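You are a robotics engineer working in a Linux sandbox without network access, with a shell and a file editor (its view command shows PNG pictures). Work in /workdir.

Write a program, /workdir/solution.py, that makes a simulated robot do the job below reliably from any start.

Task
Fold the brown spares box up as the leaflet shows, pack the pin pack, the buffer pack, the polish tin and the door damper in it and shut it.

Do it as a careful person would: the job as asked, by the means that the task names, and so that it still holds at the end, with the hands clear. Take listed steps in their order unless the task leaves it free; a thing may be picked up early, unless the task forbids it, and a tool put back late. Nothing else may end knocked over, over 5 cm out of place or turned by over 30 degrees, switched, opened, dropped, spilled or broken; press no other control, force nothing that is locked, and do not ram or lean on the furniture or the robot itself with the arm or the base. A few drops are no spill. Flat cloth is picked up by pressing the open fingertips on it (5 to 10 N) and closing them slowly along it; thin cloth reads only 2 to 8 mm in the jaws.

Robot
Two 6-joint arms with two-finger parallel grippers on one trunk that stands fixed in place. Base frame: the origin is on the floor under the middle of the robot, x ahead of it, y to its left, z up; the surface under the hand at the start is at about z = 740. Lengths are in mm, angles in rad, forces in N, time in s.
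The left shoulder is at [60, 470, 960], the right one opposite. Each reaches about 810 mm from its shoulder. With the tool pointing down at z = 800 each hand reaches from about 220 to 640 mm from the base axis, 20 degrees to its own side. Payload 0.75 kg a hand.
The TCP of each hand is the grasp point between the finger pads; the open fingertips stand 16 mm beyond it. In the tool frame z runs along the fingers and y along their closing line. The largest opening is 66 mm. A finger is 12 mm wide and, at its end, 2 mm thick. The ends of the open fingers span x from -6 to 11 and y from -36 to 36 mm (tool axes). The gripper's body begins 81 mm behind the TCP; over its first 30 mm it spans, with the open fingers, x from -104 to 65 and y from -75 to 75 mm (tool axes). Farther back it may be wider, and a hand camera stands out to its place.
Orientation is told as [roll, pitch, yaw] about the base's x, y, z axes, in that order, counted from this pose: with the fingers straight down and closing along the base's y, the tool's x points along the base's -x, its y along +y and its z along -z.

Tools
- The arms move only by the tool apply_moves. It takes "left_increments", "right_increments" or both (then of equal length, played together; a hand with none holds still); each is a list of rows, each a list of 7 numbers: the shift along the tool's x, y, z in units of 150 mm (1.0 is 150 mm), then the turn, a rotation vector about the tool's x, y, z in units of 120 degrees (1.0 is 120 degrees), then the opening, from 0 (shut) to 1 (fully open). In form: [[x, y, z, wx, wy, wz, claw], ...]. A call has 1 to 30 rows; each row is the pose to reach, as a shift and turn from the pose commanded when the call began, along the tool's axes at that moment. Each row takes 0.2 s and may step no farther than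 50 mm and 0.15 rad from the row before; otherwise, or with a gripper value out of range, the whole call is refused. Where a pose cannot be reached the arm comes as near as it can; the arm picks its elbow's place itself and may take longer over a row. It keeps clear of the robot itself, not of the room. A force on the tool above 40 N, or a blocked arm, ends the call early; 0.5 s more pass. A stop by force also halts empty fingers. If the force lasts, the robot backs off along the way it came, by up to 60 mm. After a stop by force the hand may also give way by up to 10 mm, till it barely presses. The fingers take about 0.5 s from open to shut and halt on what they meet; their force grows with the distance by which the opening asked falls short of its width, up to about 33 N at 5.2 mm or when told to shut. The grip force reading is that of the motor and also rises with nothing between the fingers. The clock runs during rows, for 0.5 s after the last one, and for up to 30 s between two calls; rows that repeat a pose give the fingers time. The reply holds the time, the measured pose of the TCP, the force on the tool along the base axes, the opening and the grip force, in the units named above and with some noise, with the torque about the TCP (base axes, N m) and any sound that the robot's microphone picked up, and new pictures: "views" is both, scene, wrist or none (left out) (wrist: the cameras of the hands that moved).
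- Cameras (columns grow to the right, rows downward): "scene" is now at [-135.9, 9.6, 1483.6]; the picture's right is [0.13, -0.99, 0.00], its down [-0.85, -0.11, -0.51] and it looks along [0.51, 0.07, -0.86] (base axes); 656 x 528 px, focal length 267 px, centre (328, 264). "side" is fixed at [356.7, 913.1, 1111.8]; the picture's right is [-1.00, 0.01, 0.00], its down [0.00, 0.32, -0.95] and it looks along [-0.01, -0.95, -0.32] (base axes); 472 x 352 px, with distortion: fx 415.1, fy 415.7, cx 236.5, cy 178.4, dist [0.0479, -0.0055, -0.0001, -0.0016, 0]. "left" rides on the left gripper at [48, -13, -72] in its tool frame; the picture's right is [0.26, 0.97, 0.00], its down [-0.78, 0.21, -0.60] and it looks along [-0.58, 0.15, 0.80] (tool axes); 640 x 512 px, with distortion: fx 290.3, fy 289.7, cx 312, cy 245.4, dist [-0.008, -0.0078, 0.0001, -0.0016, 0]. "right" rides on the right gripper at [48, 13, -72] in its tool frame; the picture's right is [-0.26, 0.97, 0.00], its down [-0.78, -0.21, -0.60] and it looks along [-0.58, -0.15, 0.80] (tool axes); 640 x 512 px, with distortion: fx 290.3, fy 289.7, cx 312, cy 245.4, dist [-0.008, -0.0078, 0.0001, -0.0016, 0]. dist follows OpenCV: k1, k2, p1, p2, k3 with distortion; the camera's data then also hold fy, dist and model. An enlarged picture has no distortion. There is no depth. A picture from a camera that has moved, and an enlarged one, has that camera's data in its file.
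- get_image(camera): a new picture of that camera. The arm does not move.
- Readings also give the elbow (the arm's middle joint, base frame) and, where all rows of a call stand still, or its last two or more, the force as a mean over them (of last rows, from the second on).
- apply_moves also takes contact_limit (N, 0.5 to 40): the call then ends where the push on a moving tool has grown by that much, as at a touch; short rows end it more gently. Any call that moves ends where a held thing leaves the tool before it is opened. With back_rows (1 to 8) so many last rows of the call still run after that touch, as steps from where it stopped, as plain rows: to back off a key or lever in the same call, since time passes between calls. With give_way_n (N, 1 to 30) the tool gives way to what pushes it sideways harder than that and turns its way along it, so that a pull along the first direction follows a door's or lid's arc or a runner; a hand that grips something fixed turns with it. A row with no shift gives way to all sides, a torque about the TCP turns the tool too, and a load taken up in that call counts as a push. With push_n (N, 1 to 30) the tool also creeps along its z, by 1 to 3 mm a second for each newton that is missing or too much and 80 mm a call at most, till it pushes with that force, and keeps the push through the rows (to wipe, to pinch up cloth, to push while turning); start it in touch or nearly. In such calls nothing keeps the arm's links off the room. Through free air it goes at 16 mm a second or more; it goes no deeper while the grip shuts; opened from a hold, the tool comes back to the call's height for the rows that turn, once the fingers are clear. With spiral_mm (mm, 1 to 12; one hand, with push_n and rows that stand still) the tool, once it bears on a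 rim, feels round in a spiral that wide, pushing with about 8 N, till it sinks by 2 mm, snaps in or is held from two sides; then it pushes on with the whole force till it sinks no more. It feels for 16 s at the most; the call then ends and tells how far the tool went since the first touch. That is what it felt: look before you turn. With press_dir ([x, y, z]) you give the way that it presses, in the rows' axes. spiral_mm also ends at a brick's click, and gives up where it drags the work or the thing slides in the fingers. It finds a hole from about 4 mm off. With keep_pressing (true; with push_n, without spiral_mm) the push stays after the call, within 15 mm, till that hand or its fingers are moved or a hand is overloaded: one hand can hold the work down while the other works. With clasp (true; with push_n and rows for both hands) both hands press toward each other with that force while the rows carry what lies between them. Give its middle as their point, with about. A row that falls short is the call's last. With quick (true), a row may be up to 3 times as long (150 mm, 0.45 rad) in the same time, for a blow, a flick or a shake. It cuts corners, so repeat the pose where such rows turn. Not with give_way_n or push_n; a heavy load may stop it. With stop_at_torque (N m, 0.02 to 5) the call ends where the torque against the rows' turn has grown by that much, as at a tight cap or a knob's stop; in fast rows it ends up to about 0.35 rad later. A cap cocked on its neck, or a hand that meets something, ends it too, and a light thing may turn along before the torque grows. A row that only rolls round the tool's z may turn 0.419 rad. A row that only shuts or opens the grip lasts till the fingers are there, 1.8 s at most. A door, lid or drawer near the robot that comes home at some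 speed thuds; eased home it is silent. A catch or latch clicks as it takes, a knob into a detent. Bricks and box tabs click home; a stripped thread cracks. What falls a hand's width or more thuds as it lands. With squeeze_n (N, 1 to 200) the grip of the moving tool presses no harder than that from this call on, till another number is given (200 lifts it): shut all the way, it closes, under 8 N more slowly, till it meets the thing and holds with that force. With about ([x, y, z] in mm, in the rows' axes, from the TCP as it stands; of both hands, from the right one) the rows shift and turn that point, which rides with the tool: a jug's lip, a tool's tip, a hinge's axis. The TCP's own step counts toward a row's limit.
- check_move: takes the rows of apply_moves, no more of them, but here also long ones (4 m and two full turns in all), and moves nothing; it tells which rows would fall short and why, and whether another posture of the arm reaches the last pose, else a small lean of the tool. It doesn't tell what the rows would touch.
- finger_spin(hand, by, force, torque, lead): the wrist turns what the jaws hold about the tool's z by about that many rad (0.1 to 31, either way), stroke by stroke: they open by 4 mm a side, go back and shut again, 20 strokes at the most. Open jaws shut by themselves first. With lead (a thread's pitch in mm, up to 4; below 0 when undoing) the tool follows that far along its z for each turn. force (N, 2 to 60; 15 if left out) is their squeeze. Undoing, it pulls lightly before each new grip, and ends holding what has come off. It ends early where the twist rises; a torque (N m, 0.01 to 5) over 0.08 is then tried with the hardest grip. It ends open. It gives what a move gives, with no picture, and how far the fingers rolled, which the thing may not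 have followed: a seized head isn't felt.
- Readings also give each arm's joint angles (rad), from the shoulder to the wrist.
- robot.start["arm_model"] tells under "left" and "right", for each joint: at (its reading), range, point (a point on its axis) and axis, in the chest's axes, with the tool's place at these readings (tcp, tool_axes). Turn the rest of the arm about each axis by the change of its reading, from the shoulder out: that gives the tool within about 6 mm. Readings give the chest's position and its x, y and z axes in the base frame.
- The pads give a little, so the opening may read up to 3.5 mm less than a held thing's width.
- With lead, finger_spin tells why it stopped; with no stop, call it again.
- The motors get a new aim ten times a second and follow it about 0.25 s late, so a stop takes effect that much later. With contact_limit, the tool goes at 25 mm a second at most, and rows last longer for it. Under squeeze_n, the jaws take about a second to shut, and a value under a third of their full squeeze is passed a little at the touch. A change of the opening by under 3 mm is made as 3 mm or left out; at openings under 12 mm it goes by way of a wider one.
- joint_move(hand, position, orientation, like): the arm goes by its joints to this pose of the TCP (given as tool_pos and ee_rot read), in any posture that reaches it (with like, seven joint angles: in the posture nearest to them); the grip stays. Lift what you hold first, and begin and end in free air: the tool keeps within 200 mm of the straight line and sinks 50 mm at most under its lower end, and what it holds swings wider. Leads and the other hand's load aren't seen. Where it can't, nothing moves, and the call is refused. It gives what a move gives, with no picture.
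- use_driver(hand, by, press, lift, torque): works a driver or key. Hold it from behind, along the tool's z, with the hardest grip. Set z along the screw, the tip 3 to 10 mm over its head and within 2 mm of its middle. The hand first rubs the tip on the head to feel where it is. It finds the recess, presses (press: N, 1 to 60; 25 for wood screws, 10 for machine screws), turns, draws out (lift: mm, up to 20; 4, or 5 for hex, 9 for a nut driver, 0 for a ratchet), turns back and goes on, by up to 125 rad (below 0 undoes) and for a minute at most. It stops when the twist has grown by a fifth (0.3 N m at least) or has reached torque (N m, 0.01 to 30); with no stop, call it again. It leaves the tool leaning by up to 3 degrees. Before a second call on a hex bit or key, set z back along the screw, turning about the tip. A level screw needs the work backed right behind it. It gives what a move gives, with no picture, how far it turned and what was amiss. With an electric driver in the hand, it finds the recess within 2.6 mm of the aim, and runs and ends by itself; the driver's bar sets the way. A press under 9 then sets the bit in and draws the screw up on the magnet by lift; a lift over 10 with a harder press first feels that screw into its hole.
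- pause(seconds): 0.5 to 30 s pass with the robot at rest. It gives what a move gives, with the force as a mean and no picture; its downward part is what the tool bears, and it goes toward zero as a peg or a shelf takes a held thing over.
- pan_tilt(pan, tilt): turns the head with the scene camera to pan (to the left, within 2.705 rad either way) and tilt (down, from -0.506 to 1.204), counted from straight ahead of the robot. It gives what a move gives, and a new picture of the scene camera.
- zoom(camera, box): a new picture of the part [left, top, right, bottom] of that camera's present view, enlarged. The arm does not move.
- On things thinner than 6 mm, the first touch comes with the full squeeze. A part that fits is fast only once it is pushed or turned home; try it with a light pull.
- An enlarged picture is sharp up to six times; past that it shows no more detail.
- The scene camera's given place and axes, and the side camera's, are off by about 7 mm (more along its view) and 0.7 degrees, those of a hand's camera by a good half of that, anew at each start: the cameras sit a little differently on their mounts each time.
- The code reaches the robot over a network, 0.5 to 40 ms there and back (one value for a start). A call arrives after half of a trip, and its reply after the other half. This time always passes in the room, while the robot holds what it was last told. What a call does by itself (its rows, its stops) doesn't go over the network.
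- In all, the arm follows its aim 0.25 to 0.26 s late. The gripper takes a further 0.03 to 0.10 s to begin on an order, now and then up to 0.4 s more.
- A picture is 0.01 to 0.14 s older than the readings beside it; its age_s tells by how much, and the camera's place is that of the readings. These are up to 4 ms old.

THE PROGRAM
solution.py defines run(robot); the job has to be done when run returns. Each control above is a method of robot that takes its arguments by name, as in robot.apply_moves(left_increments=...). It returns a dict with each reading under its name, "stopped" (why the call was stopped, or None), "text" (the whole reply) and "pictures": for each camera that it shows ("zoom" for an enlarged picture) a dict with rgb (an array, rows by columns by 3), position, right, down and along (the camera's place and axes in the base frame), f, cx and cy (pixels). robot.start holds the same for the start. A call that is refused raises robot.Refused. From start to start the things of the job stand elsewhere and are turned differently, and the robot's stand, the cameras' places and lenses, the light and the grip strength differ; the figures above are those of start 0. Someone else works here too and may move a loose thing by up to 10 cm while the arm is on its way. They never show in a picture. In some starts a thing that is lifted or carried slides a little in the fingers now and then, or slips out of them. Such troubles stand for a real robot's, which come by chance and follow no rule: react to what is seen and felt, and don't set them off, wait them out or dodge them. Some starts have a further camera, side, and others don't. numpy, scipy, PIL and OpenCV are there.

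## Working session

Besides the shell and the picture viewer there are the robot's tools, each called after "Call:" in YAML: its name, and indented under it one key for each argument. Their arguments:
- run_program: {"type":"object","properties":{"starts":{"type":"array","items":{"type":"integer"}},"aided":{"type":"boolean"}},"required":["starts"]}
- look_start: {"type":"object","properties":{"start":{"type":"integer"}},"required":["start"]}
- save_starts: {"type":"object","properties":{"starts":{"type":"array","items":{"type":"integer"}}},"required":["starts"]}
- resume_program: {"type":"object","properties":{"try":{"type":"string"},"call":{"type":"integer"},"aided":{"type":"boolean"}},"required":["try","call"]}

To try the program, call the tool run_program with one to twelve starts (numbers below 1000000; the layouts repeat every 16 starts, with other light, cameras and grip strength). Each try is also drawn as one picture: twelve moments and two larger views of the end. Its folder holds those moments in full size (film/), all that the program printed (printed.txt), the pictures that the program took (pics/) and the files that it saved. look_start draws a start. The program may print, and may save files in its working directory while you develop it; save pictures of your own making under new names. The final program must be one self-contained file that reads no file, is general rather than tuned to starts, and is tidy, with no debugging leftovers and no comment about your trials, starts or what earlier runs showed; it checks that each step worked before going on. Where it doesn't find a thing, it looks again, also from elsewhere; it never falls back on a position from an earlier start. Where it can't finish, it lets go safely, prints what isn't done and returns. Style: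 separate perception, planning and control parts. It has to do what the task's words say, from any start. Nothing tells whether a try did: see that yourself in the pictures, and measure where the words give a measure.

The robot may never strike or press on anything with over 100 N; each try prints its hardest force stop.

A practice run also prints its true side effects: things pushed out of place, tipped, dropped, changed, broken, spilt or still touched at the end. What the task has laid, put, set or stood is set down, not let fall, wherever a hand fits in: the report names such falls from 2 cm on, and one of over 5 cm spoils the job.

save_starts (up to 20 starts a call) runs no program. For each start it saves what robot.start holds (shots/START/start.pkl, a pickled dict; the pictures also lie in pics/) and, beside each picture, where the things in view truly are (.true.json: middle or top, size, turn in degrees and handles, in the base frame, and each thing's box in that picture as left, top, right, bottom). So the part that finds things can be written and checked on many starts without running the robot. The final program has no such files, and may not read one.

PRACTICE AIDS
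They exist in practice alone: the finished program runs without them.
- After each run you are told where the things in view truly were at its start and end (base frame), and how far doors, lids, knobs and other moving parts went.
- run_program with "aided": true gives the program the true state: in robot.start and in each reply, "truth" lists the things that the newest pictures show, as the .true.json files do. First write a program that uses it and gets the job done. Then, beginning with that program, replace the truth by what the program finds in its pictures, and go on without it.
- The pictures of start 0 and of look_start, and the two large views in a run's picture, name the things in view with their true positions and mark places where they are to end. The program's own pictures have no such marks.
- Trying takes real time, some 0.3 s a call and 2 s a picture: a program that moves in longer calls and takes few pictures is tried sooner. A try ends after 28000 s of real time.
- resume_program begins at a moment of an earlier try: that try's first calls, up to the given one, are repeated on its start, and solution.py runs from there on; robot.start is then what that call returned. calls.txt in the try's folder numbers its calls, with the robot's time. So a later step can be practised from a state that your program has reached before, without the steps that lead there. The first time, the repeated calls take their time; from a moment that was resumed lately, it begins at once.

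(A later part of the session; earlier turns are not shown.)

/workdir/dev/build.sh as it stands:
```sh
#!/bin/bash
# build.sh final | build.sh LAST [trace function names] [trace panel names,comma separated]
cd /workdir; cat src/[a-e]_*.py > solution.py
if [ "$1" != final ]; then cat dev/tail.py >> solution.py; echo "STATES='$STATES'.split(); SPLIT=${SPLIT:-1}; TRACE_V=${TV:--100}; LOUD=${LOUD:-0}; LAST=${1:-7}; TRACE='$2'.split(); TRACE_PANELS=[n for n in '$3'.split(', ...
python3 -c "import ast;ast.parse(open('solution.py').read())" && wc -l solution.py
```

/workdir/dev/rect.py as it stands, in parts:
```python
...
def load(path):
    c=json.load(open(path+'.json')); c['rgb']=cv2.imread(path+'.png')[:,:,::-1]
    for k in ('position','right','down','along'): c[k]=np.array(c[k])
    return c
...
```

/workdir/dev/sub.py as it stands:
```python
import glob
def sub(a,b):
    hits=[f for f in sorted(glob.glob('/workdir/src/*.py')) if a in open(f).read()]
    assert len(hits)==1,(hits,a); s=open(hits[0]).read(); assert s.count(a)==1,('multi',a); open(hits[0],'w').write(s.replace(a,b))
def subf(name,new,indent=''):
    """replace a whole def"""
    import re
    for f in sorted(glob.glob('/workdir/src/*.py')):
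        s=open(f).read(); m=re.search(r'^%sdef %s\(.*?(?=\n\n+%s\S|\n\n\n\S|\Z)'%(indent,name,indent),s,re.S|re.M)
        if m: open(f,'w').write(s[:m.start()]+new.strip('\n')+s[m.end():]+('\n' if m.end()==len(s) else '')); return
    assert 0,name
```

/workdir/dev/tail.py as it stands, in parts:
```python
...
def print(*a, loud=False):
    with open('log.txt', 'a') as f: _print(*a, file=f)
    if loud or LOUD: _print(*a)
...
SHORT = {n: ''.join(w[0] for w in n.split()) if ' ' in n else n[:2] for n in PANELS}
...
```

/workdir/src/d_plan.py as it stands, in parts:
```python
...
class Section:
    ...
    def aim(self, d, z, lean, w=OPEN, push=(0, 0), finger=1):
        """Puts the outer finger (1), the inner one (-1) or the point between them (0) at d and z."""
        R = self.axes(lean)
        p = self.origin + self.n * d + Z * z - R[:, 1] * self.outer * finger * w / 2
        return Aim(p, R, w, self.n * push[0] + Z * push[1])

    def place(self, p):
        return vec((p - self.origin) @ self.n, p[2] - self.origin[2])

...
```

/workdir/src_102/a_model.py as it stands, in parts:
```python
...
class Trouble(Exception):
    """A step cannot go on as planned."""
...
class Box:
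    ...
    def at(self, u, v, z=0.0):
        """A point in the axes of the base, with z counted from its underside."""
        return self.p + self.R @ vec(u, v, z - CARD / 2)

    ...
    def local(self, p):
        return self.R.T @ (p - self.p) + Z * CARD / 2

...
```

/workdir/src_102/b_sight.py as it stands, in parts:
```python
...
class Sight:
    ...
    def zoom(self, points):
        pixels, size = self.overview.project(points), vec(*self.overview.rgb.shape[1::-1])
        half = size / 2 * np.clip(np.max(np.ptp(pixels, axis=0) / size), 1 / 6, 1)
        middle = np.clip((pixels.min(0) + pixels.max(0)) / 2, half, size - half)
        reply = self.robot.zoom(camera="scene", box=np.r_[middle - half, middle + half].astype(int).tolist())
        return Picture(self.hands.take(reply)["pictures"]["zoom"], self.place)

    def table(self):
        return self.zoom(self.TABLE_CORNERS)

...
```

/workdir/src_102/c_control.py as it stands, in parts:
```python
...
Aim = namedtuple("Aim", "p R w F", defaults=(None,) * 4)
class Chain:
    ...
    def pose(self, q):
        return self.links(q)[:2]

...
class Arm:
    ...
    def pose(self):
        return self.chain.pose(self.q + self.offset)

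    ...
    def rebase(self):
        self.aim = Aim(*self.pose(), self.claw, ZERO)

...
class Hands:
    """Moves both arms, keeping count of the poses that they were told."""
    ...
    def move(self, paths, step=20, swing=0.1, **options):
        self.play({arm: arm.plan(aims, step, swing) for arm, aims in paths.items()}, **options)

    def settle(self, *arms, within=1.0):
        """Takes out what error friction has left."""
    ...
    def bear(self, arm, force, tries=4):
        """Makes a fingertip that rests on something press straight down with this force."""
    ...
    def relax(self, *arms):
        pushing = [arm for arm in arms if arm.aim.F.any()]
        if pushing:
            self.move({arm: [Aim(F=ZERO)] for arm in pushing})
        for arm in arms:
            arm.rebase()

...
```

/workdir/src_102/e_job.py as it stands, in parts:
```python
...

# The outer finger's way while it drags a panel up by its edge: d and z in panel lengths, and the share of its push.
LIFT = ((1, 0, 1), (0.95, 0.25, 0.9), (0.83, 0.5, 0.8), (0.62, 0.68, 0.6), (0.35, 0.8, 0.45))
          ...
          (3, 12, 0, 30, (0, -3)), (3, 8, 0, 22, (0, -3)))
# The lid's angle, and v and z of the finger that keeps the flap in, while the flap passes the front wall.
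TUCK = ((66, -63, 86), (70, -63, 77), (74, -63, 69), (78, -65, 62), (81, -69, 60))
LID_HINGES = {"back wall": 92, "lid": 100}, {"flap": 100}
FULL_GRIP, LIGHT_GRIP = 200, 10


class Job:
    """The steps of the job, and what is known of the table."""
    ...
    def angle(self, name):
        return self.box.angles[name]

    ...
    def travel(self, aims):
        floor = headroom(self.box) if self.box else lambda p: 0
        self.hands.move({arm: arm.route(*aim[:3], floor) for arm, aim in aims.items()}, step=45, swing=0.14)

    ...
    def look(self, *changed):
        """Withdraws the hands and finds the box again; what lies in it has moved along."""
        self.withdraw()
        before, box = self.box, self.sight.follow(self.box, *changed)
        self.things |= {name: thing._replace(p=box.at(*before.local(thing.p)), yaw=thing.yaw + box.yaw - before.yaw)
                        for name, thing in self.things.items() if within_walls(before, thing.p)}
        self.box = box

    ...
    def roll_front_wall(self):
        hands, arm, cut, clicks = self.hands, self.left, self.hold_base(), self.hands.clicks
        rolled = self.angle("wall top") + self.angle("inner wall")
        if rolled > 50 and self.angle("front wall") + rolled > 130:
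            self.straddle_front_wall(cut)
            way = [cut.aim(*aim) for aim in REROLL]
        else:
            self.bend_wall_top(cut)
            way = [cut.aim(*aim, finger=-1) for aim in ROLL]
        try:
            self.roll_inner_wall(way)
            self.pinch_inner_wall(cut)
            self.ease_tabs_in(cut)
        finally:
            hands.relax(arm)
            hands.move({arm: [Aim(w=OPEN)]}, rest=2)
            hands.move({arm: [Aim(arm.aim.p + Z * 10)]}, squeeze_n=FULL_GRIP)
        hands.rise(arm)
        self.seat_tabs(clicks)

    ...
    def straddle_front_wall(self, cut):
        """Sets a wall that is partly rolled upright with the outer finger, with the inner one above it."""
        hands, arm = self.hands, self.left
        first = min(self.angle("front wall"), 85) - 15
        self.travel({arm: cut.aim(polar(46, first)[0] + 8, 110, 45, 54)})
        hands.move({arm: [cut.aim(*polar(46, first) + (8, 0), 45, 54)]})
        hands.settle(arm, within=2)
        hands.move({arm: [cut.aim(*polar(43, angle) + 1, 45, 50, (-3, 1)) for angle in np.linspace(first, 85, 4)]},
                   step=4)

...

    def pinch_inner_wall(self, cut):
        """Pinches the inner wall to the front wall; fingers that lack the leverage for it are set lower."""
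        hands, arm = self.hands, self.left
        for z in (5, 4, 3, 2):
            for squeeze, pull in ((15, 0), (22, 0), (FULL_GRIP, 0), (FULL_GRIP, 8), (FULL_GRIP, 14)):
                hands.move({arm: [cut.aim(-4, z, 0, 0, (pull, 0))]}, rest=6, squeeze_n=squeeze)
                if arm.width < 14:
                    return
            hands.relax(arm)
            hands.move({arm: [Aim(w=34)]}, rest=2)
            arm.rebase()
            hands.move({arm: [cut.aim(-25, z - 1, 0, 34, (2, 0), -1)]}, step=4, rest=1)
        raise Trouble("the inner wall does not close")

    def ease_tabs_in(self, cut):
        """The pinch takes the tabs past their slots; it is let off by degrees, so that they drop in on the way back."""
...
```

Call:
resume_program:
  try: "103_start222"
  call: 428
  aided: true

```text
start 222: the program ran to its end; ended at 780 s after 71 calls; force stops 0; side effects: none; picture: runs/104_start222/film.png
truly, at the start (base frame, mm): brown spares box middle [274.0, -219.0, 741.0], turned 171.0 degrees; pin pack middle [258.0, 187.0, 750.0], turned 56.0 degrees; brown spares box inside top [273.0, -221.0, 743.0], turned 171.0 degrees; buffer pack middle [333.0, 53.0, 749.0], turned 57.0 degrees; polish tin middle [379.0, 201.0, 749.0], turned -129.0 degrees; door damper middle [465.0, 9.0, 748.0], turned 137.0 degrees; brown spares box left side middle [394.0, -239.0, 741.0], turned to 0.0 degrees (shut 90.0, open 0.0); brown spares box inner wall middle [299.0, -57.0, 741.0], turned to -0.0 degrees (shut 90.0, open 0.0); brown spares box left back ear middle [377.0, -344.0, 741.0], turned to 0.0 degrees (shut 90.0, open 0.0); brown spares box left front ear middle [411.0, -132.0, 741.0], turned to -0.0 degrees (shut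 90.0, open 0.0); brown spares box back wall middle [257.0, -325.0, 741.0], turned to -0.0 degrees (shut 90.0, open 0.0); brown spares box front wall middle [290.0, -113.0, 741.0], turned to -0.0 degrees (shut 90.0, open 0.0); brown spares box wall top middle [295.0, -85.0, 741.0], turned to -0.0 degrees (shut 90.0, open 0.0); brown spares box left lid wing middle [351.0, -447.0, 741.0], turned to 0.0 degrees (shut 90.0, open 0.0); brown spares box lid middle [241.0, -426.0, 741.0], turned to 0.0 degrees (shut 90.0, open 0.0); leaflet middle [685.0, -143.0, 873.0], turned -76.0 degrees
truly, at the end (base frame, mm): brown spares box middle [360.0, -54.0, 742.0], turned 179.0 degrees; pin pack middle [292.0, 233.0, 750.0], turned 135.0 degrees; brown spares box inside top [360.0, -56.0, 743.0], turned 179.0 degrees; buffer pack middle [477.0, 218.0, 749.0], turned 149.0 degrees; polish tin middle [379.0, 201.0, 749.0], turned -129.0 degrees; door damper middle [559.0, 267.0, 748.0], turned 158.0 degrees; brown spares box lid flap middle [358.0, -361.0, 742.0], turned to 0.2 degrees (shut 90.0, open 0.0); brown spares box lid middle [359.0, -263.0, 741.0], turned to 0.0 degrees (shut 90.0, open 0.0); brown spares box right lid wing middle [247.0, -266.0, 742.0], turned to 0.1 degrees (shut 90.0, open 0.0); brown spares box left lid wing middle [470.0, -268.0, 742.0], turned to 0.2 degrees (shut 90.0, open 0.0); brown spares box back wall middle [359.0, -161.0, 741.0], turned to -0.0 degrees (shut 90.0, open 0.0); brown spares box right back ear middle [292.0, -128.0, 767.0], turned to 98.1 degrees (shut 90.0, open 0.0); brown spares box left back ear middle [428.0, -133.0, 767.0], turned to 90.1 degrees (shut 90.0, open 0.0)
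truly, parts that move: brown spares box left side turns from 90 (shut) to 0 (open) degrees: 0 at the start, 0 to 151.5 on the way, 89.9 at the end; brown spares box inner wall turns from 90 (shut) to 0 (open) degrees: -0 at the start, -1.1 to 108.8 on the way, 95 at the end; brown spares box left back ear turns from 90 (shut) to 0 (open) degrees: 0 at the start, -46.6 to 155.1 on the way, 90.1 at the end; brown spares box left front ear turns from 90 (shut) to 0 (open) degrees: -0 at the start, -46.6 to 150 on the way, 89.6 at the end; brown spares box back wall turns from 90 (shut) to 0 (open) degrees: -0 at the start, -1 to 0.1 on the way, -0 at the end; brown spares box front wall turns from 90 (shut) to 0 (open) degrees: -0 at the start, -0 to 90.5 on the way, 89.5 at the end; brown spares box wall top turns from 90 (shut) to 0 (open) degrees: -0 at the start, -0.1 to 98.4 on the way, 84.2 at the end; brown spares box left lid wing turns from 90 (shut) to 0 (open) degrees: 0 at the start, 0 to 0.2 on the way, 0.2 at the end
STEP 3 roll the front wall in call 428 t 707
   mark 429
  #444 roll_inne:1847 FW 90 top 59 IW 12 | l(0 -62 56) F(0 -4 7) w54 | 360 -54 180
  #446 roll_inne:1847 FW 90 top 81 IW 12 | l(0 -63 44) F(2 -3 3) w54 | 360 -54 180
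  #448 roll_inne:1847 FW 90 top 98 IW 13 | l(0 -65 32) F(3 -5 5) w53 | 360 -54 180
  #450 roll_inne:1847 FW 90 top 98 IW 32 | l(0 -70 24) F(3 -4 4) w49 | 360 -54 180
  #452 roll_inne:1847 FW 90 top 98 IW 49 | l(0 -73 14) F(3 -2 4) w42 | 360 -54 180
  #454 roll_inne:1847 FW 90 top 98 IW 59 | l(0 -75 8) F(3 -4 5) w36 | 360 -54 180
  #456 roll_inne:1847 FW 90 top 98 IW 60 | l(-1 -73 6) F(5 -2 3) w33 | 360 -54 180
  #458 pinch_inn:1856 FW 89 top 89 IW 74 | l(0 -75 5) F(-6 10 0) w23 | 359 -53 180
  #460 pinch_inn:1856 FW 90 top 71 IW 109 | l(-1 -81 5) F(6 -8 9) w9 | 360 -54 180
  #462 ease_tabs:1868 FW 90 top 72 IW 108 | l(-1 -81 5) F(-5 1 5) w9 | 360 -54 180
   bear 12 FW 90 top 76 IW 105 [ -1 -81   5] [ 0  0 11]
  #467 ease_tabs:1872 FW 90 top 76 IW 104 | l(-1 -81 5) F(-1 0 10) w9 | 360 -54 180
   bear 12 FW 90 top 76 IW 104 [ -1 -81   5] [-1  0 10]
  #470 ease_tabs:1872 FW 90 top 77 IW 104 | l(-1 -81 5) F(-1 0 9) w9 | 360 -54 180
   bear 12 FW 90 top 77 IW 104 [ -1 -81   5] [-1  0  9]
  #473 ease_tabs:1872 FW 90 top 77 IW 103 | l(-1 -81 5) F(0 0 9) w9 | 360 -54 180
   bear 12 FW 90 top 77 IW 103 [ -1 -81   5] [0 0 9]
  #476 ease_tabs:1872 FW 90 top 77 IW 103 | l(-1 -81 5) F(0 0 9) w9 | 360 -54 180
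  #479 roll_fron:1817 FW 90 top 78 IW 101 | l(-2 -80 5) F(0 0 0) w66 | 360 -54 180
  #481 roll_fron:1818 FW 90 top 78 IW 101 | l(-1 -80 15) F(-1 2 -2) w66 | 360 -54 180
   #485 heard: click, click
   bear 16 FW 90 top 84 IW 95 [  0 -74  55] [-1  1 16]
   #490 see (367,-56,179) err(7,-2,-0) nbe 99 fbe 92
   truth nbe 98 fbe 90 | pol(-6,-257,9) pin(80,-288,10) buf(-104,-276,9) doo(-185,-326,8)
END call 495 t 780 nbe 98 fbe 90 | pol(-6,-257,9) pin(80,-288,10) buf(-104,-276,9) doo(-185,-326,8)
```

```bash
cd /workdir && awk 'NR>=428 && NR<=484 {printf "%s:%.1f%s ", $1, $2-p, ($4=="apply_moves"?"":"("$4")")} {p=$2}' runs/103_start222/calls.txt; echo; echo; awk 'NR>=428 && $4!="zoom" {printf "%s:%.1f%s ", $1, $2-p, ($4=="apply_moves"?"":"("$4")")} $4!="zoom"{p=$2}' runs/104_start222/calls.txt; echo; for d in runs/103_start2*; do echo -n "$d: "; sed -n '/^STEP 3/,/^STEP 4/p' $d/log.txt | grep -E "click|see|stopped|TROUBLE" | cut -c1-14 | tr -s ' ' | tr '\n' ';'; echo; done
```

```text
428:12.3(pause) 429:0.1(zoom) 430:5.1 431:0.0(zoom) 432:1.3 433:0.7 434:0.7 435:1.9 436:1.1 437:3.3 438:1.3 439:0.7 440:0.7 441:0.9 442:3.7 443:2.5 444:2.0 445:1.1 446:1.1 447:1.4 448:1.3 449:1.3 450:1.3 451:2.2 452:1.9 453:2.1 454:2.1 455:2.1 456:2.8 457:1.1 458:1.9 459:1.1 460:2.0 461:1.1 462:1.9 463:1.9 464:1.4 465:1.9 466:0.9 467:1.9 468:3.7 469:1.1 470:0.7 471:0.8 472:0.7 473:0.7 474:1.7 475:1.1 476:1.2 477:1.1 478:1.1 479:1.1 480:1.6 481:1.9 482:4.5 483:0.0(zoom) 484:11.6(pause) 

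428:12.3(pause) 429:1.0(pause) 431:5.4 433:1.3 434:0.7 435:0.7 436:1.9 437:1.2 438:2.7 439:1.3 440:0.7 441:3.8 442:2.7 443:1.9 445:1.2 447:1.2 449:1.3 451:1.9 453:1.4 455:1.3 457:2.2 459:2.7 461:2.3 463:1.2 464:1.1 466:2.0 469:2.0 472:2.0 475:2.0 477:1.1 478:2.4 480:1.0 482:1.5 483:3.7 484:1.1 485:1.7 487:1.4 488:2.0 489:4.4 495:1.4(pause) 
runs/103_start212:  #428 see (4; #454 heard:; #466 see (4;
runs/103_start213:  #350 see (4; #388 heard:; #392 see (4;
runs/103_start214:  #480 see (3; #519 see (3; #544 heard:; #556 see (3;
runs/103_start215:  #326 see (4; #353 heard:; #366 see (4;
runs/103_start216:  #384 see (3; #407 heard:; #420 see (4;
runs/103_start217:  #375 see (3; #414 heard:; #422 see (3;
runs/103_start218:  #358 see (4; #383 heard:; #396 see (4;
runs/103_start219:  #286 see (4; #309 heard:; #323 see (4;
runs/103_start220:  #442 see (3; #488 heard:; #492 see (3;
runs/103_start221:  #319 see (3; #348 heard:; #364 see (3;
runs/103_start222:  #427 see (3; #483 see (3; #503 stoppe; #505 TROUBL; #510 see (3; #526 stoppe; #555 see (3; #571 stoppe; #602 see (3;FAILED 3 stopp;
runs/103_start223:  #384 see (3; #428 see (3; #442 stoppe; #444 stoppe; #452 heard:; #468 see (3;
```

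```bash
cd /workdir && for s in 214 223 220; do echo == $s; sed -n '/^STEP 3/,/^STEP 4/p' runs/103_start$s/log.txt | cut -c1-130; done; for r in "214 481 519" "223 385 428" "220 443 492" "213 351 392"; do set -- $r; awk -v a=$2 -v b=$3 'NR>a && NR<=b {printf "%s:%.1f%s ", $1, $2-p, ($4=="apply_moves"?"":"("$4")")} {p=$2}' runs/103_start$1/calls.txt; echo; echo; done; grep -n "^PANELS" -A32 src/a_model.py
```

```text
== 214
STEP 3 roll the front wall in call 448 t 725
   #480 see (387,-60,179) ns 94 nfe 84 nbe 93 fs 95 ffe 96 fbe 93
   #519 see (390,-57,179) FW 39 top 10 ns 94 nfe 84 nbe 93 fs 95 ffe 96 fbe 93
   mark 520
   #544 heard: click, click
   #556 see (392,-54,179) nbe 93 fbe 93
   truth 
STEP 4 fold the back wall up call 557 t 936
== 223
STEP 3 roll the front wall in call 350 t 601
   #384 see (389,-62,179) FW 35 top 17 ns 94 nfe 92 nbe 90 fs 93 ffe 93 fbe 94
   mark 385
   #428 see (391,-59,179) FW 89 top 90 IW 93 ns 94 nfe 92 nbe 90 fs 93 ffe 93 fbe 94
   mark 429
   #442 stopped in row 4 (left hand): the held thing left the tool; the commanded pose is now the measured one
   #444 stopped in row 3 (left hand): the held thing left the tool; the commanded pose is now the measured one
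   #452 heard: click, click
   #468 see (392,-58,179) nbe 90 fbe 94
   truth 
STEP 4 fold the back wall up call 469 t 829
== 220
STEP 3 roll the front wall in call 410 t 656
   #442 see (334,-60,180) FW 36 top 14 ns 93 nbe 93 fs 92 ffe 93 fbe 90
   mark 443
   #488 heard: click, click
   #492 see (335,-58,180) nbe 93 fbe 90
   truth 
STEP 4 fold the back wall up call 493 t 816
482:5.1 483:0.0(zoom) 484:1.2 485:0.9 486:0.7 487:0.7 488:0.8 489:1.8 490:1.1 491:1.1 492:2.9 493:1.6 494:0.7 495:0.7 496:0.7 497:0.8 498:2.1 499:1.1 500:1.2 501:2.1 502:4.9 503:1.2 504:2.7 505:0.7 506:0.7 507:1.0 508:0.7 509:1.9 510:1.2 511:1.9 512:6.5 513:1.2 514:2.7 515:1.7 516:1.4 517:1.9 518:4.4 519:0.0(zoom) 

386:0.1(zoom) 387:5.2 388:0.0(zoom) 389:1.3 390:1.7 391:1.2 392:3.2 393:1.4 394:3.7 395:2.6 396:1.9 397:1.3 398:1.1 399:1.8 400:1.4 401:1.3 402:1.4 403:2.1 404:2.1 405:2.5 406:2.3 407:1.1 408:1.2 409:1.9 410:1.9 411:2.0 412:1.1 413:1.1 414:2.0 415:1.1 416:1.5 417:1.0 418:1.8 419:3.7 420:1.1 421:1.7 422:1.4 423:1.1 424:1.2 425:1.5 426:2.1 427:4.4 428:0.1(zoom) 

444:0.0(zoom) 445:5.2 446:0.0(zoom) 447:1.3 448:0.7 449:2.0 450:1.1 451:1.2 452:1.1 453:3.1 454:1.3 455:4.5 456:2.7 457:1.9 458:1.1 459:1.2 460:1.3 461:1.4 462:1.8 463:1.4 464:2.1 465:2.1 466:2.0 467:2.1 468:2.2 469:1.6 470:1.4 471:1.1 472:2.1 473:2.2 474:1.9 475:2.4 476:1.1 477:1.1 478:2.0 479:1.9 480:2.0 481:1.9 482:1.1 483:1.6 484:0.9 485:1.6 486:4.1 487:1.1 488:1.7 489:1.4 490:1.9 491:4.6 492:0.1(zoom) 

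352:0.1(zoom) 353:5.1 354:0.0(zoom) 355:1.3 356:1.8 357:1.2 358:1.1 359:3.3 360:1.3 361:4.0 362:2.6 363:1.9 364:1.2 365:1.1 366:1.9 367:1.3 368:1.4 369:1.3 370:2.2 371:2.1 372:2.2 373:2.2 374:1.1 375:1.1 376:2.0 377:1.9 378:2.0 379:2.0 380:1.1 381:1.5 382:1.0 383:1.8 384:4.1 385:1.2 386:1.1 387:0.9 388:2.0 389:1.3 390:2.0 391:4.4 392:0.0(zoom) 

142:PANELS = die_cut()
143-RIMS = {name: rim(panel.outline, (-CARD / 2, CARD / 2)) for name, panel in PANELS.items()}
144-
145-
146-def carried_by(name):
147-    """A panel and all those that move with it."""
148-    return [name] + [part for other, panel in PANELS.items() if panel.parent == name for part in carried_by(other)]
149-
150-
151-class Box:
152-    """The pose of the base and the angle of each hinge."""
153-
154-    def __init__(self, p, R, angles=None):
155-        self.p, self.R = p, R
156-        self.U, self.V = R[:, 0], R[:, 1]
157-        self.yaw = np.degrees(np.arctan2(R[1, 0], R[0, 0]))
158-        self.angles = {name: 0.0 for name in PANELS} | (angles or {})
159-        self.frames = {None: (R, p)}
160-        for name, panel in PANELS.items():
161-            Q, t = self.frames[panel.parent]
162-            fold = turn(cross(panel.outward, Z), self.angles[name])
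163-            self.frames[name] = Q @ fold, t + Q @ (panel.hinge - fold @ panel.hinge)
164-
165-    @property
166-    def locked(self):
167-        return LOCKED.items() <= self.angles.items()
168-
169-    def moves(self, name):
170-        return not (self.locked and name in LOCKED)
171-
172-    def placed(self, x, y, yaw):
173-        return Box(vec(x, y, TABLE + CARD / 2), turn(Z, yaw), self.angles)
174-
```

```bash
cd /workdir
PYTHONPATH=dev python3 - <<'E'
from sub import *
sub('''        rolled = self.angle("wall top") + self.angle("inner wall")
        if rolled > 50 and self.angle("front wall") + rolled > 130:
            self.straddle_front_wall(cut)
''', '''        raised, rolled = self.angle("front wall"), self.angle("wall top") + self.angle("inner wall")
        if raised > 78 and rolled > 150:
            self.travel({arm: cut.aim(-5, 100, 0, 36, finger=0)})
            hands.settle(arm, within=2)
            way = [cut.aim(-5, z, 0, 36, finger=0) for z in (40, 12)]
        elif rolled > 50 and raised + rolled > 130:
            self.straddle_front_wall(cut)
''')
subf('pinch_inner_wall', '''    def pinch_inner_wall(self, cut):
        """Pinches the inner wall to the front wall, lifting it a little, so that its tabs slide over the base."""
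        hands, arm = self.hands, self.left
        for _ in range(3):
            z = cut.place(arm.pose()[0])[1]
            for squeeze, pull, lift in ((15, 0, 0), (22, 0, 2), (FULL_GRIP, 0, 3), (FULL_GRIP, 8, 3), (FULL_GRIP, 14, 4)):
                hands.move({arm: [cut.aim(-4, z + lift, 0, 0, (pull, 0))]}, rest=6, squeeze_n=squeeze)
                if arm.width < 14:
                    return
            hands.relax(arm)
            hands.move({arm: [Aim(w=34)]}, rest=2)
            arm.rebase()
            hands.move({arm: [cut.aim(-25, 4, 0, 34, (2, 0), -1)]}, step=4, rest=1)
        raise Trouble("the inner wall does not close")
''', '    ')
subf('ease_tabs_in', '''    def ease_tabs_in(self):
        """Bears down on the pinched wall and lets the grip off by degrees, so that the tabs find their slots."""
        hands, arm, clicks = self.hands, self.left, self.hands.clicks
        for squeeze in (18, 10, 7, 5, 3):
            if hands.clicks == clicks:
                hands.move({arm: [Aim()]}, rest=6, squeeze_n=squeeze)
                hands.bear(arm, 14)
''', '    ')
sub('self.ease_tabs_in(cut)', 'self.ease_tabs_in()')
E
cat > dev/hook_roll.py <<'E'
def _once(self): 
    self.roll_front_wall(); self.look({"front wall": 95, "wall top": 100}, {"wall top": 100, "inner wall": 110})
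Job.fold_front = _once
def _bear(self, arm, force, tries=4, b=Hands.bear):
    b(self, arm, force, tries)
    if arm.name == "left":
        JOB.sight.zoom([JOB.box.at(0, -80, 30)])
        print("   bear", force, *["%s %.0f" % (SHORT[n], SPY.fresh[n]["now"]) for n in TRACE_PANELS if n in SPY.fresh], np.int32(JOB.box.local(arm.pose()[0])), np.int32(JOB.box.R.T @ arm.force))
Hands.bear = _bear
E
awk 'length>120' src/*.py; HOOK="$(cat dev/hook_roll.py)" LOUD=1 SPLIT=0 TV=-80 STATES="222_706.8" dev/build.sh 3 "pinch_inner_wall" "front wall,wall top,inner wall"
```

```text
            for squeeze, pull, lift in ((15, 0, 0), (22, 0, 2), (FULL_GRIP, 0, 3), (FULL_GRIP, 8, 3), (FULL_GRIP, 14, 4)):
2252 solution.py
```

Call:
resume_program:
  try: "103_start222"
  call: 428
  aided: true

```text
start 222: the program ran to its end; ended at 777 s after 56 calls; force stops 0; side effects: none; picture: runs/105_start222/film.png
truly, at the start (base frame, mm): brown spares box middle [274.0, -219.0, 741.0], turned 171.0 degrees; pin pack middle [258.0, 187.0, 750.0], turned 56.0 degrees; brown spares box inside top [273.0, -221.0, 743.0], turned 171.0 degrees; buffer pack middle [333.0, 53.0, 749.0], turned 57.0 degrees; polish tin middle [379.0, 201.0, 749.0], turned -129.0 degrees; door damper middle [465.0, 9.0, 748.0], turned 137.0 degrees; brown spares box left side middle [394.0, -239.0, 741.0], turned to 0.0 degrees (shut 90.0, open 0.0); brown spares box inner wall middle [299.0, -57.0, 741.0], turned to -0.0 degrees (shut 90.0, open 0.0); brown spares box left back ear middle [377.0, -344.0, 741.0], turned to 0.0 degrees (shut 90.0, open 0.0); brown spares box left front ear middle [411.0, -132.0, 741.0], turned to -0.0 degrees (shut 90.0, open 0.0); brown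 spares box back wall middle [257.0, -325.0, 741.0], turned to -0.0 degrees (shut 90.0, open 0.0); brown spares box front wall middle [290.0, -113.0, 741.0], turned to -0.0 degrees (shut 90.0, open 0.0); brown spares box wall top middle [295.0, -85.0, 741.0], turned to -0.0 degrees (shut 90.0, open 0.0); brown spares box left lid wing middle [351.0, -447.0, 741.0], turned to 0.0 degrees (shut 90.0, open 0.0); brown spares box lid middle [241.0, -426.0, 741.0], turned to 0.0 degrees (shut 90.0, open 0.0); leaflet middle [685.0, -143.0, 873.0], turned -76.0 degrees
truly, at the end (base frame, mm): brown spares box middle [360.0, -54.0, 742.0], turned 179.0 degrees; pin pack middle [292.0, 233.0, 750.0], turned 135.0 degrees; brown spares box inside top [360.0, -55.0, 743.0], turned 179.0 degrees; buffer pack middle [477.0, 218.0, 749.0], turned 149.0 degrees; polish tin middle [379.0, 201.0, 749.0], turned -129.0 degrees; door damper middle [559.0, 267.0, 748.0], turned 158.0 degrees; brown spares box lid flap middle [357.0, -360.0, 742.0], turned to 0.2 degrees (shut 90.0, open 0.0); brown spares box lid middle [358.0, -263.0, 742.0], turned to -0.0 degrees (shut 90.0, open 0.0); brown spares box right lid wing middle [246.0, -265.0, 742.0], turned to 0.1 degrees (shut 90.0, open 0.0); brown spares box left lid wing middle [470.0, -267.0, 742.0], turned to 0.2 degrees (shut 90.0, open 0.0); brown spares box back wall middle [359.0, -161.0, 742.0], turned to 0.0 degrees (shut 90.0, open 0.0); brown spares box right back ear middle [291.0, -127.0, 767.0], turned to 98.1 degrees (shut 90.0, open 0.0); brown spares box left back ear middle [427.0, -133.0, 767.0], turned to 90.1 degrees (shut 90.0, open 0.0)
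truly, parts that move: brown spares box left side turns from 90 (shut) to 0 (open) degrees: 0 at the start, 0 to 90 on the way, 90 at the end; brown spares box inner wall turns from 90 (shut) to 0 (open) degrees: -0 at the start, -0 to 109.3 on the way, 96.1 at the end; brown spares box left back ear turns from 90 (shut) to 0 (open) degrees: 0 at the start, 0 to 90.2 on the way, 90.1 at the end; brown spares box left front ear turns from 90 (shut) to 0 (open) degrees: -0 at the start, -0 to 90.4 on the way, 89.6 at the end; brown spares box back wall turns from 90 (shut) to 0 (open) degrees: -0 at the start, -0 to 0.6 on the way, 0 at the end; brown spares box front wall turns from 90 (shut) to 0 (open) degrees: -0 at the start, -0 to 90.5 on the way, 89.5 at the end; brown spares box wall top turns from 90 (shut) to 0 (open) degrees: -0 at the start, -0 to 98.3 on the way, 83 at the end; brown spares box left lid wing turns from 90 (shut) to 0 (open) degrees: 0 at the start, 0 to 0.2 on the way, 0.2 at the end
STEP 3 roll the front wall in call 428 t 707
   mark 429
  #451 pinch_inn:1861 FW 89 top 85 IW 80 | l(0 -75 5) F(-1 6 0) w22 | 359 -53 180
  #453 pinch_inn:1861 FW 90 top 71 IW 109 | l(0 -81 7) F(1 -2 0) w9 | 360 -54 180
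   bear 14 FW 90 top 76 IW 104 [ -1 -81   6] [ 0  0 14]
   bear 14 FW 90 top 78 IW 102 [ -1 -81   5] [ 0  1 15]
   bear 14 FW 90 top 80 IW 100 [ -1 -81   5] [ 0  0 14]
   #462 heard: click, click
   bear 14 FW 90 top 80 IW 100 [ -1 -81   5] [ 0  0 14]
   bear 16 FW 90 top 83 IW 96 [  0 -75  55] [ 3 -3 13]
   #475 see (367,-56,179) err(7,-2,-0) nbe 99 fbe 92
   truth nbe 98 fbe 90 | pol(-6,-257,9) pin(81,-287,10) buf(-104,-276,9) doo(-185,-326,8)
END call 480 t 777 nbe 98 fbe 90 | pol(-6,-257,9) pin(81,-287,10) buf(-104,-276,9) doo(-185,-326,8)
```

```bash
cd /workdir; PYTHONPATH=dev python3 - <<'E'
from sub import *
sub('''            for squeeze, pull, lift in ((15, 0, 0), (22, 0, 2), (FULL_GRIP, 0, 3), (FULL_GRIP, 8, 3), (FULL_GRIP, 14, 4)):
''', '''            for squeeze, pull, lift in PINCH:
''')
sub('''# The lid's angle, and v and z''', '''# The squeeze, the outward pull and the lift with which the inner wall is pinched, as far as need be.
PINCH = ((15, 0, 0), (22, 0, 2), (FULL_GRIP, 0, 3), (FULL_GRIP, 8, 3), (FULL_GRIP, 14, 4))
# The lid's angle, and v and z''')
sub('''FULL_GRIP, LIGHT_GRIP = 200, 10
''', '')
sub('''# The outer finger's way while it drags a panel up''', '''FULL_GRIP, LIGHT_GRIP = 200, 10
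# The outer finger's way while it drags a panel up''')
E
sed -n 1,24p src/e_job.py; HOOK="$(cat dev/hook_roll.py)" LOUD=1 SPLIT=0 TV=-80 STATES="222_805.2" dev/build.sh 3 "roll_inner_wall pinch_inner_wall" "front wall,wall top,inner wall"
```

```text
# ---------------------------------------------------------------- the job

FULL_GRIP, LIGHT_GRIP = 200, 10
# The outer finger's way while it drags a panel up by its edge: d and z in panel lengths, and the share of its push.
LIFT = ((1, 0, 1), (0.95, 0.25, 0.9), (0.83, 0.5, 0.8), (0.62, 0.68, 0.6), (0.35, 0.8, 0.45))
# The inner finger's way while it sets the front wall upright, bends its top over and rolls the inner wall in:
# d, z, the lean, the opening and the push.
UPRIGHT = ((36, 80, 23, 50, (-3, 2)), (2, 94, 23, 60, (-4, 0)))
BEND = ((-16, 95, 23, 60, (-5, -2)), (-30, 87, 26, 58, (-4, -3)))
ROLL = ((-41, 73, 33, 54, (-2, -3)), (-45, 61, 22, 54, (-1, -6)), (-45, 50, 14, 52, (0, -8)),
        (-41, 38, 9, 48, (2, -8)), (-35, 27, 5, 42, (4, -6)), (-28, 17, 2, 36, (4, -4)), (-24, 6, 0, 32, (4, 0)))
# The outer finger's way while it keeps a wall upright that was partly rolled before.
REROLL = ((4, 40, 25, 44, (-2, -2)), (3, 34, 10, 40, (-1, -3)), (3, 26, 0, 39, (0, -3)), (3, 18, 0, 36, (0, -3)),
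          (3, 12, 0, 30, (0, -3)), (3, 8, 0, 22, (0, -3)))
# The squeeze, the outward pull and the lift with which the inner wall is pinched, as far as need be.
PINCH = ((15, 0, 0), (22, 0, 2), (FULL_GRIP, 0, 3), (FULL_GRIP, 8, 3), (FULL_GRIP, 14, 4))
# The lid's angle, and v and z of the finger that keeps the flap in, while the flap passes the front wall.
TUCK = ((66, -63, 86), (70, -63, 77), (74, -63, 69), (78, -65, 62), (81, -69, 60))
LID_HINGES = {"back wall": 92, "lid": 100}, {"flap": 100}


class Job:
2254 solution.py
```

Call:
resume_program:
  try: "103_start222"
  call: 484
  aided: true

```text
start 222: the program ran to its end; ended at 839 s after 21 calls; force stops 1, the hardest at 51 N; side effects: none; picture: runs/106_start222/film.png
truly, at the start (base frame, mm): brown spares box middle [274.0, -219.0, 741.0], turned 171.0 degrees; pin pack middle [258.0, 187.0, 750.0], turned 56.0 degrees; brown spares box inside top [273.0, -221.0, 743.0], turned 171.0 degrees; buffer pack middle [333.0, 53.0, 749.0], turned 57.0 degrees; polish tin middle [379.0, 201.0, 749.0], turned -129.0 degrees; door damper middle [465.0, 9.0, 748.0], turned 137.0 degrees; brown spares box left side middle [394.0, -239.0, 741.0], turned to 0.0 degrees (shut 90.0, open 0.0); brown spares box inner wall middle [299.0, -57.0, 741.0], turned to -0.0 degrees (shut 90.0, open 0.0); brown spares box left back ear middle [377.0, -344.0, 741.0], turned to 0.0 degrees (shut 90.0, open 0.0); brown spares box left front ear middle [411.0, -132.0, 741.0], turned to -0.0 degrees (shut 90.0, open 0.0); brown spares box back wall middle [257.0, -325.0, 741.0], turned to -0.0 degrees (shut 90.0, open 0.0); brown spares box front wall middle [290.0, -113.0, 741.0], turned to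 -0.0 degrees (shut 90.0, open 0.0); brown spares box wall top middle [295.0, -85.0, 741.0], turned to -0.0 degrees (shut 90.0, open 0.0); brown spares box left lid wing middle [351.0, -447.0, 741.0], turned to 0.0 degrees (shut 90.0, open 0.0); brown spares box lid middle [241.0, -426.0, 741.0], turned to 0.0 degrees (shut 90.0, open 0.0); leaflet middle [685.0, -143.0, 873.0], turned -76.0 degrees
truly, at the end (base frame, mm): brown spares box middle [362.0, -54.0, 742.0], turned 179.0 degrees; pin pack middle [292.0, 233.0, 750.0], turned 135.0 degrees; brown spares box inside top [362.0, -56.0, 743.0], turned 179.0 degrees; buffer pack middle [477.0, 218.0, 749.0], turned 149.0 degrees; polish tin middle [379.0, 201.0, 749.0], turned -129.0 degrees; door damper middle [559.0, 267.0, 748.0], turned 158.0 degrees; brown spares box lid flap middle [359.0, -361.0, 742.0], turned to 0.2 degrees (shut 90.0, open 0.0); brown spares box lid middle [360.0, -264.0, 741.0], turned to 0.0 degrees (shut 90.0, open 0.0); brown spares box right lid wing middle [248.0, -266.0, 742.0], turned to 0.1 degrees (shut 90.0, open 0.0); brown spares box left lid wing middle [472.0, -268.0, 742.0], turned to 0.2 degrees (shut 90.0, open 0.0); brown spares box back wall middle [361.0, -162.0, 741.0], turned to -0.0 degrees (shut 90.0, open 0.0); brown spares box right back ear middle [293.0, -128.0, 767.0], turned to 98.1 degrees (shut 90.0, open 0.0); brown spares box left back ear middle [430.0, -133.0, 767.0], turned to 90.1 degrees (shut 90.0, open 0.0)
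truly, parts that move: brown spares box left side turns from 90 (shut) to 0 (open) degrees: 0 at the start, 0 to 90.4 on the way, 89.3 at the end; brown spares box inner wall turns from 90 (shut) to 0 (open) degrees: -0 at the start, -0 to 105.6 on the way, 57.3 at the end; brown spares box left back ear turns from 90 (shut) to 0 (open) degrees: 0 at the start, 0 to 90.2 on the way, 90.1 at the end; brown spares box left front ear turns from 90 (shut) to 0 (open) degrees: -0 at the start, -0 to 90.6 on the way, 87.1 at the end; brown spares box back wall turns from 90 (shut) to 0 (open) degrees: -0 at the start, -0 to 0.1 on the way, -0 at the end; brown spares box front wall turns from 90 (shut) to 0 (open) degrees: -0 at the start, -0 to 90.5 on the way, 48.1 at the end; brown spares box wall top turns from 90 (shut) to 0 (open) degrees: -0 at the start, -0 to 98.2 on the way, 56.3 at the end; brown spares box left lid wing turns from 90 (shut) to 0 (open) degrees: 0 at the start, 0 to 0.2 on the way, 0.2 at the end
STEP 3 roll the front wall in call 484 t 805
   mark 485
  #498 roll_inne:1853 FW 51 top 63 IW 58 | l(0 -72 52) F(2 -3 22) w38 | 361 -52 180
   #499 stopped in row 7 (left hand): the force on the tool passed its limit at 51 N (the readings are from after the stop); the commanded pose is now the measured one
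   #501 TROUBLE stopped in row 7 (left hand): the force on the tool passed its limit at 51 N (the readings @ roll_front_wall:1818 roll_inner_wall:1853
FAILED 3 stopped in row 7 (left hand): the force on the tool passed its limit at 51 N (the readings are from after the stop); the commanded pose is now the measured one
```

```bash
cd /workdir; ls runs/103_start222/*.pkl runs/103_start223/*.pkl | tr '\n' ' '; ls runs/106_start222/pics runs/106_start222/*.pkl; python3 - <<'E'
import pickle, numpy as np
from PIL import Image
ims=[]
for f in ['103_start222/follow0483','103_start222/follow0510','103_start222/follow0555','103_start222/follow0602','103_start223/follow0428']:
    d=pickle.load(open(f'runs/{f}.pkl','rb')); im=Image.fromarray(d[0]['rgb']); print(f, im.size, d[3]); ims.append(im)
W=ims[0].size
out=Image.new('RGB',(5*330,420))
for i,im in enumerate(ims):
    w,h=im.size
    out.paste(im.crop((0,int(h*.12),int(w*.5),int(h*.9))).resize((330,420)),(i*330,0))
out.save('/tmp/walls.png')
E
```

```text
runs/103_start222/follow0082.pkl runs/103_start222/follow0097.pkl runs/103_start222/follow0112.pkl runs/103_start222/follow0133.pkl runs/103_start222/follow0159.pkl runs/103_start222/follow0174.pkl runs/103_start222/follow0186.pkl runs/103_start222/follow0227.pkl runs/103_start222/follow0243.pkl runs/103_start222/follow0276.pkl runs/103_start222/follow0298.pkl runs/103_start222/follow0317.pkl runs/103_start222/follow0336.pkl runs/103_start222/follow0350.pkl runs/103_start222/follow0369.pkl runs/103_start222/follow0390.pkl runs/103_start222/follow0427.pkl runs/103_start222/follow0483.pkl runs/103_start222/follow0510.pkl runs/103_start222/follow0555.pkl runs/103_start222/follow0602.pkl runs/103_start223/follow0085.pkl runs/103_start223/follow0103.pkl runs/103_start223/follow0125.pkl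 runs/103_start223/follow0142.pkl runs/103_start223/follow0158.pkl runs/103_start223/follow0172.pkl runs/103_start223/follow0207.pkl runs/103_start223/follow0224.pkl runs/103_start223/follow0260.pkl runs/103_start223/follow0281.pkl runs/103_start223/follow0300.pkl runs/103_start223/follow0313.pkl runs/103_start223/follow0333.pkl runs/103_start223/follow0349.pkl runs/103_start223/follow0384.pkl runs/103_start223/follow0428.pkl runs/103_start223/follow0468.pkl runs/103_start223/follow0493.pkl runs/103_start223/follow0509.pkl runs/103_start223/follow0527.pkl runs/103_start223/follow0550.pkl runs/103_start223/follow0574.pkl runs/103_start223/follow0592.pkl runs/103_start223/follow0607.pkl runs/103_start223/follow0640.pkl runs/103_start223/follow0674.pkl runs/103_start223/follow0685.pkl runs/103_start223/follow0727.pkl runs/103_start223/follow0731.pkl runs/103_start223/follow0745.pkl runs/103_start223/follow0793.pkl runs/106_start222/pics:
538_zoom.json
538_zoom.png
540_zoom.json
540_zoom.png
551_zoom.json
551_zoom.png
103_start222/follow0483 (656, 528) ({'front wall': 95, 'wall top': 100}, {'wall top': 100, 'inner wall': 110})
103_start222/follow0510 (656, 528) ({'front wall': 95, 'wall top': 100}, {'wall top': 100, 'inner wall': 110})
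103_start222/follow0555 (656, 528) ({'front wall': 95, 'wall top': 100}, {'wall top': 100, 'inner wall': 110})
103_start222/follow0602 (656, 528) ({'front wall': 95, 'wall top': 100}, {'wall top': 100, 'inner wall': 110})
103_start223/follow0428 (656, 528) ({'front wall': 95, 'wall top': 100}, {'wall top': 100, 'inner wall': 110})ls: cannot access 'runs/106_start222/*.pkl': No such file or directory
```

View /tmp/walls.png

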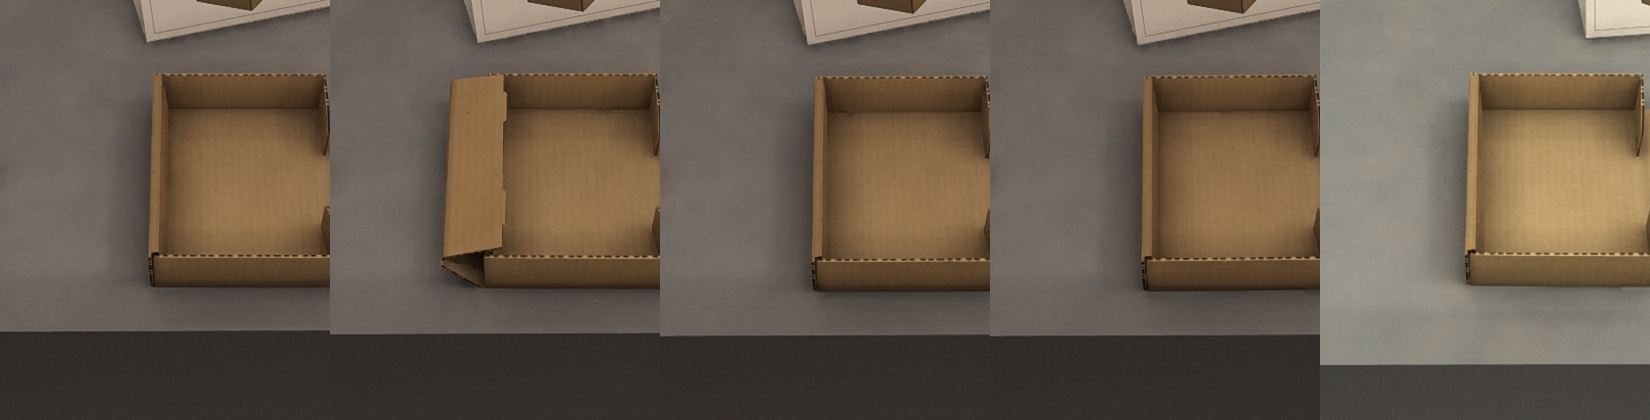

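```bash
cd /workdir && PYTHONPATH=dev python3 - <<'E'
from sub import *
sub('''        raised, rolled = self.angle("front wall"), self.angle("wall top") + self.angle("inner wall")
        if raised > 78 and rolled > 150:
            self.travel({arm: cut.aim(-5, 100, 0, 36, finger=0)})
            hands.settle(arm, within=2)
            way = [cut.aim(-5, z, 0, 36, finger=0) for z in (40, 12)]
        elif rolled > 50 and raised + rolled > 130:
''', '''        rolled = self.angle("wall top") + self.angle("inner wall")
        if rolled > 50 and self.angle("front wall") + rolled > 130:
''')
sub('''        """Sets a wall that is partly rolled upright with the outer finger, with the inner one above it."""
        hands, arm = self.hands, self.left
        first = min(self.angle("front wall"), 85) - 15
''', '''        """Sets a partly rolled wall upright with the outer finger; one that still stands may spring back any time."""
        hands, arm = self.hands, self.left
        first = min(self.angle("front wall"), 50) - 15
''')
E
awk 'length>120' src/*.py; HOOK="$(cat dev/hook_roll.py)" LOUD=1 SPLIT=0 TV=-80 STATES="222_805.2" dev/build.sh 3 "straddle_front_wall roll_inner_wall pinch_inner_wall" "front wall,wall top,inner wall"
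```

```text
2250 solution.py
```

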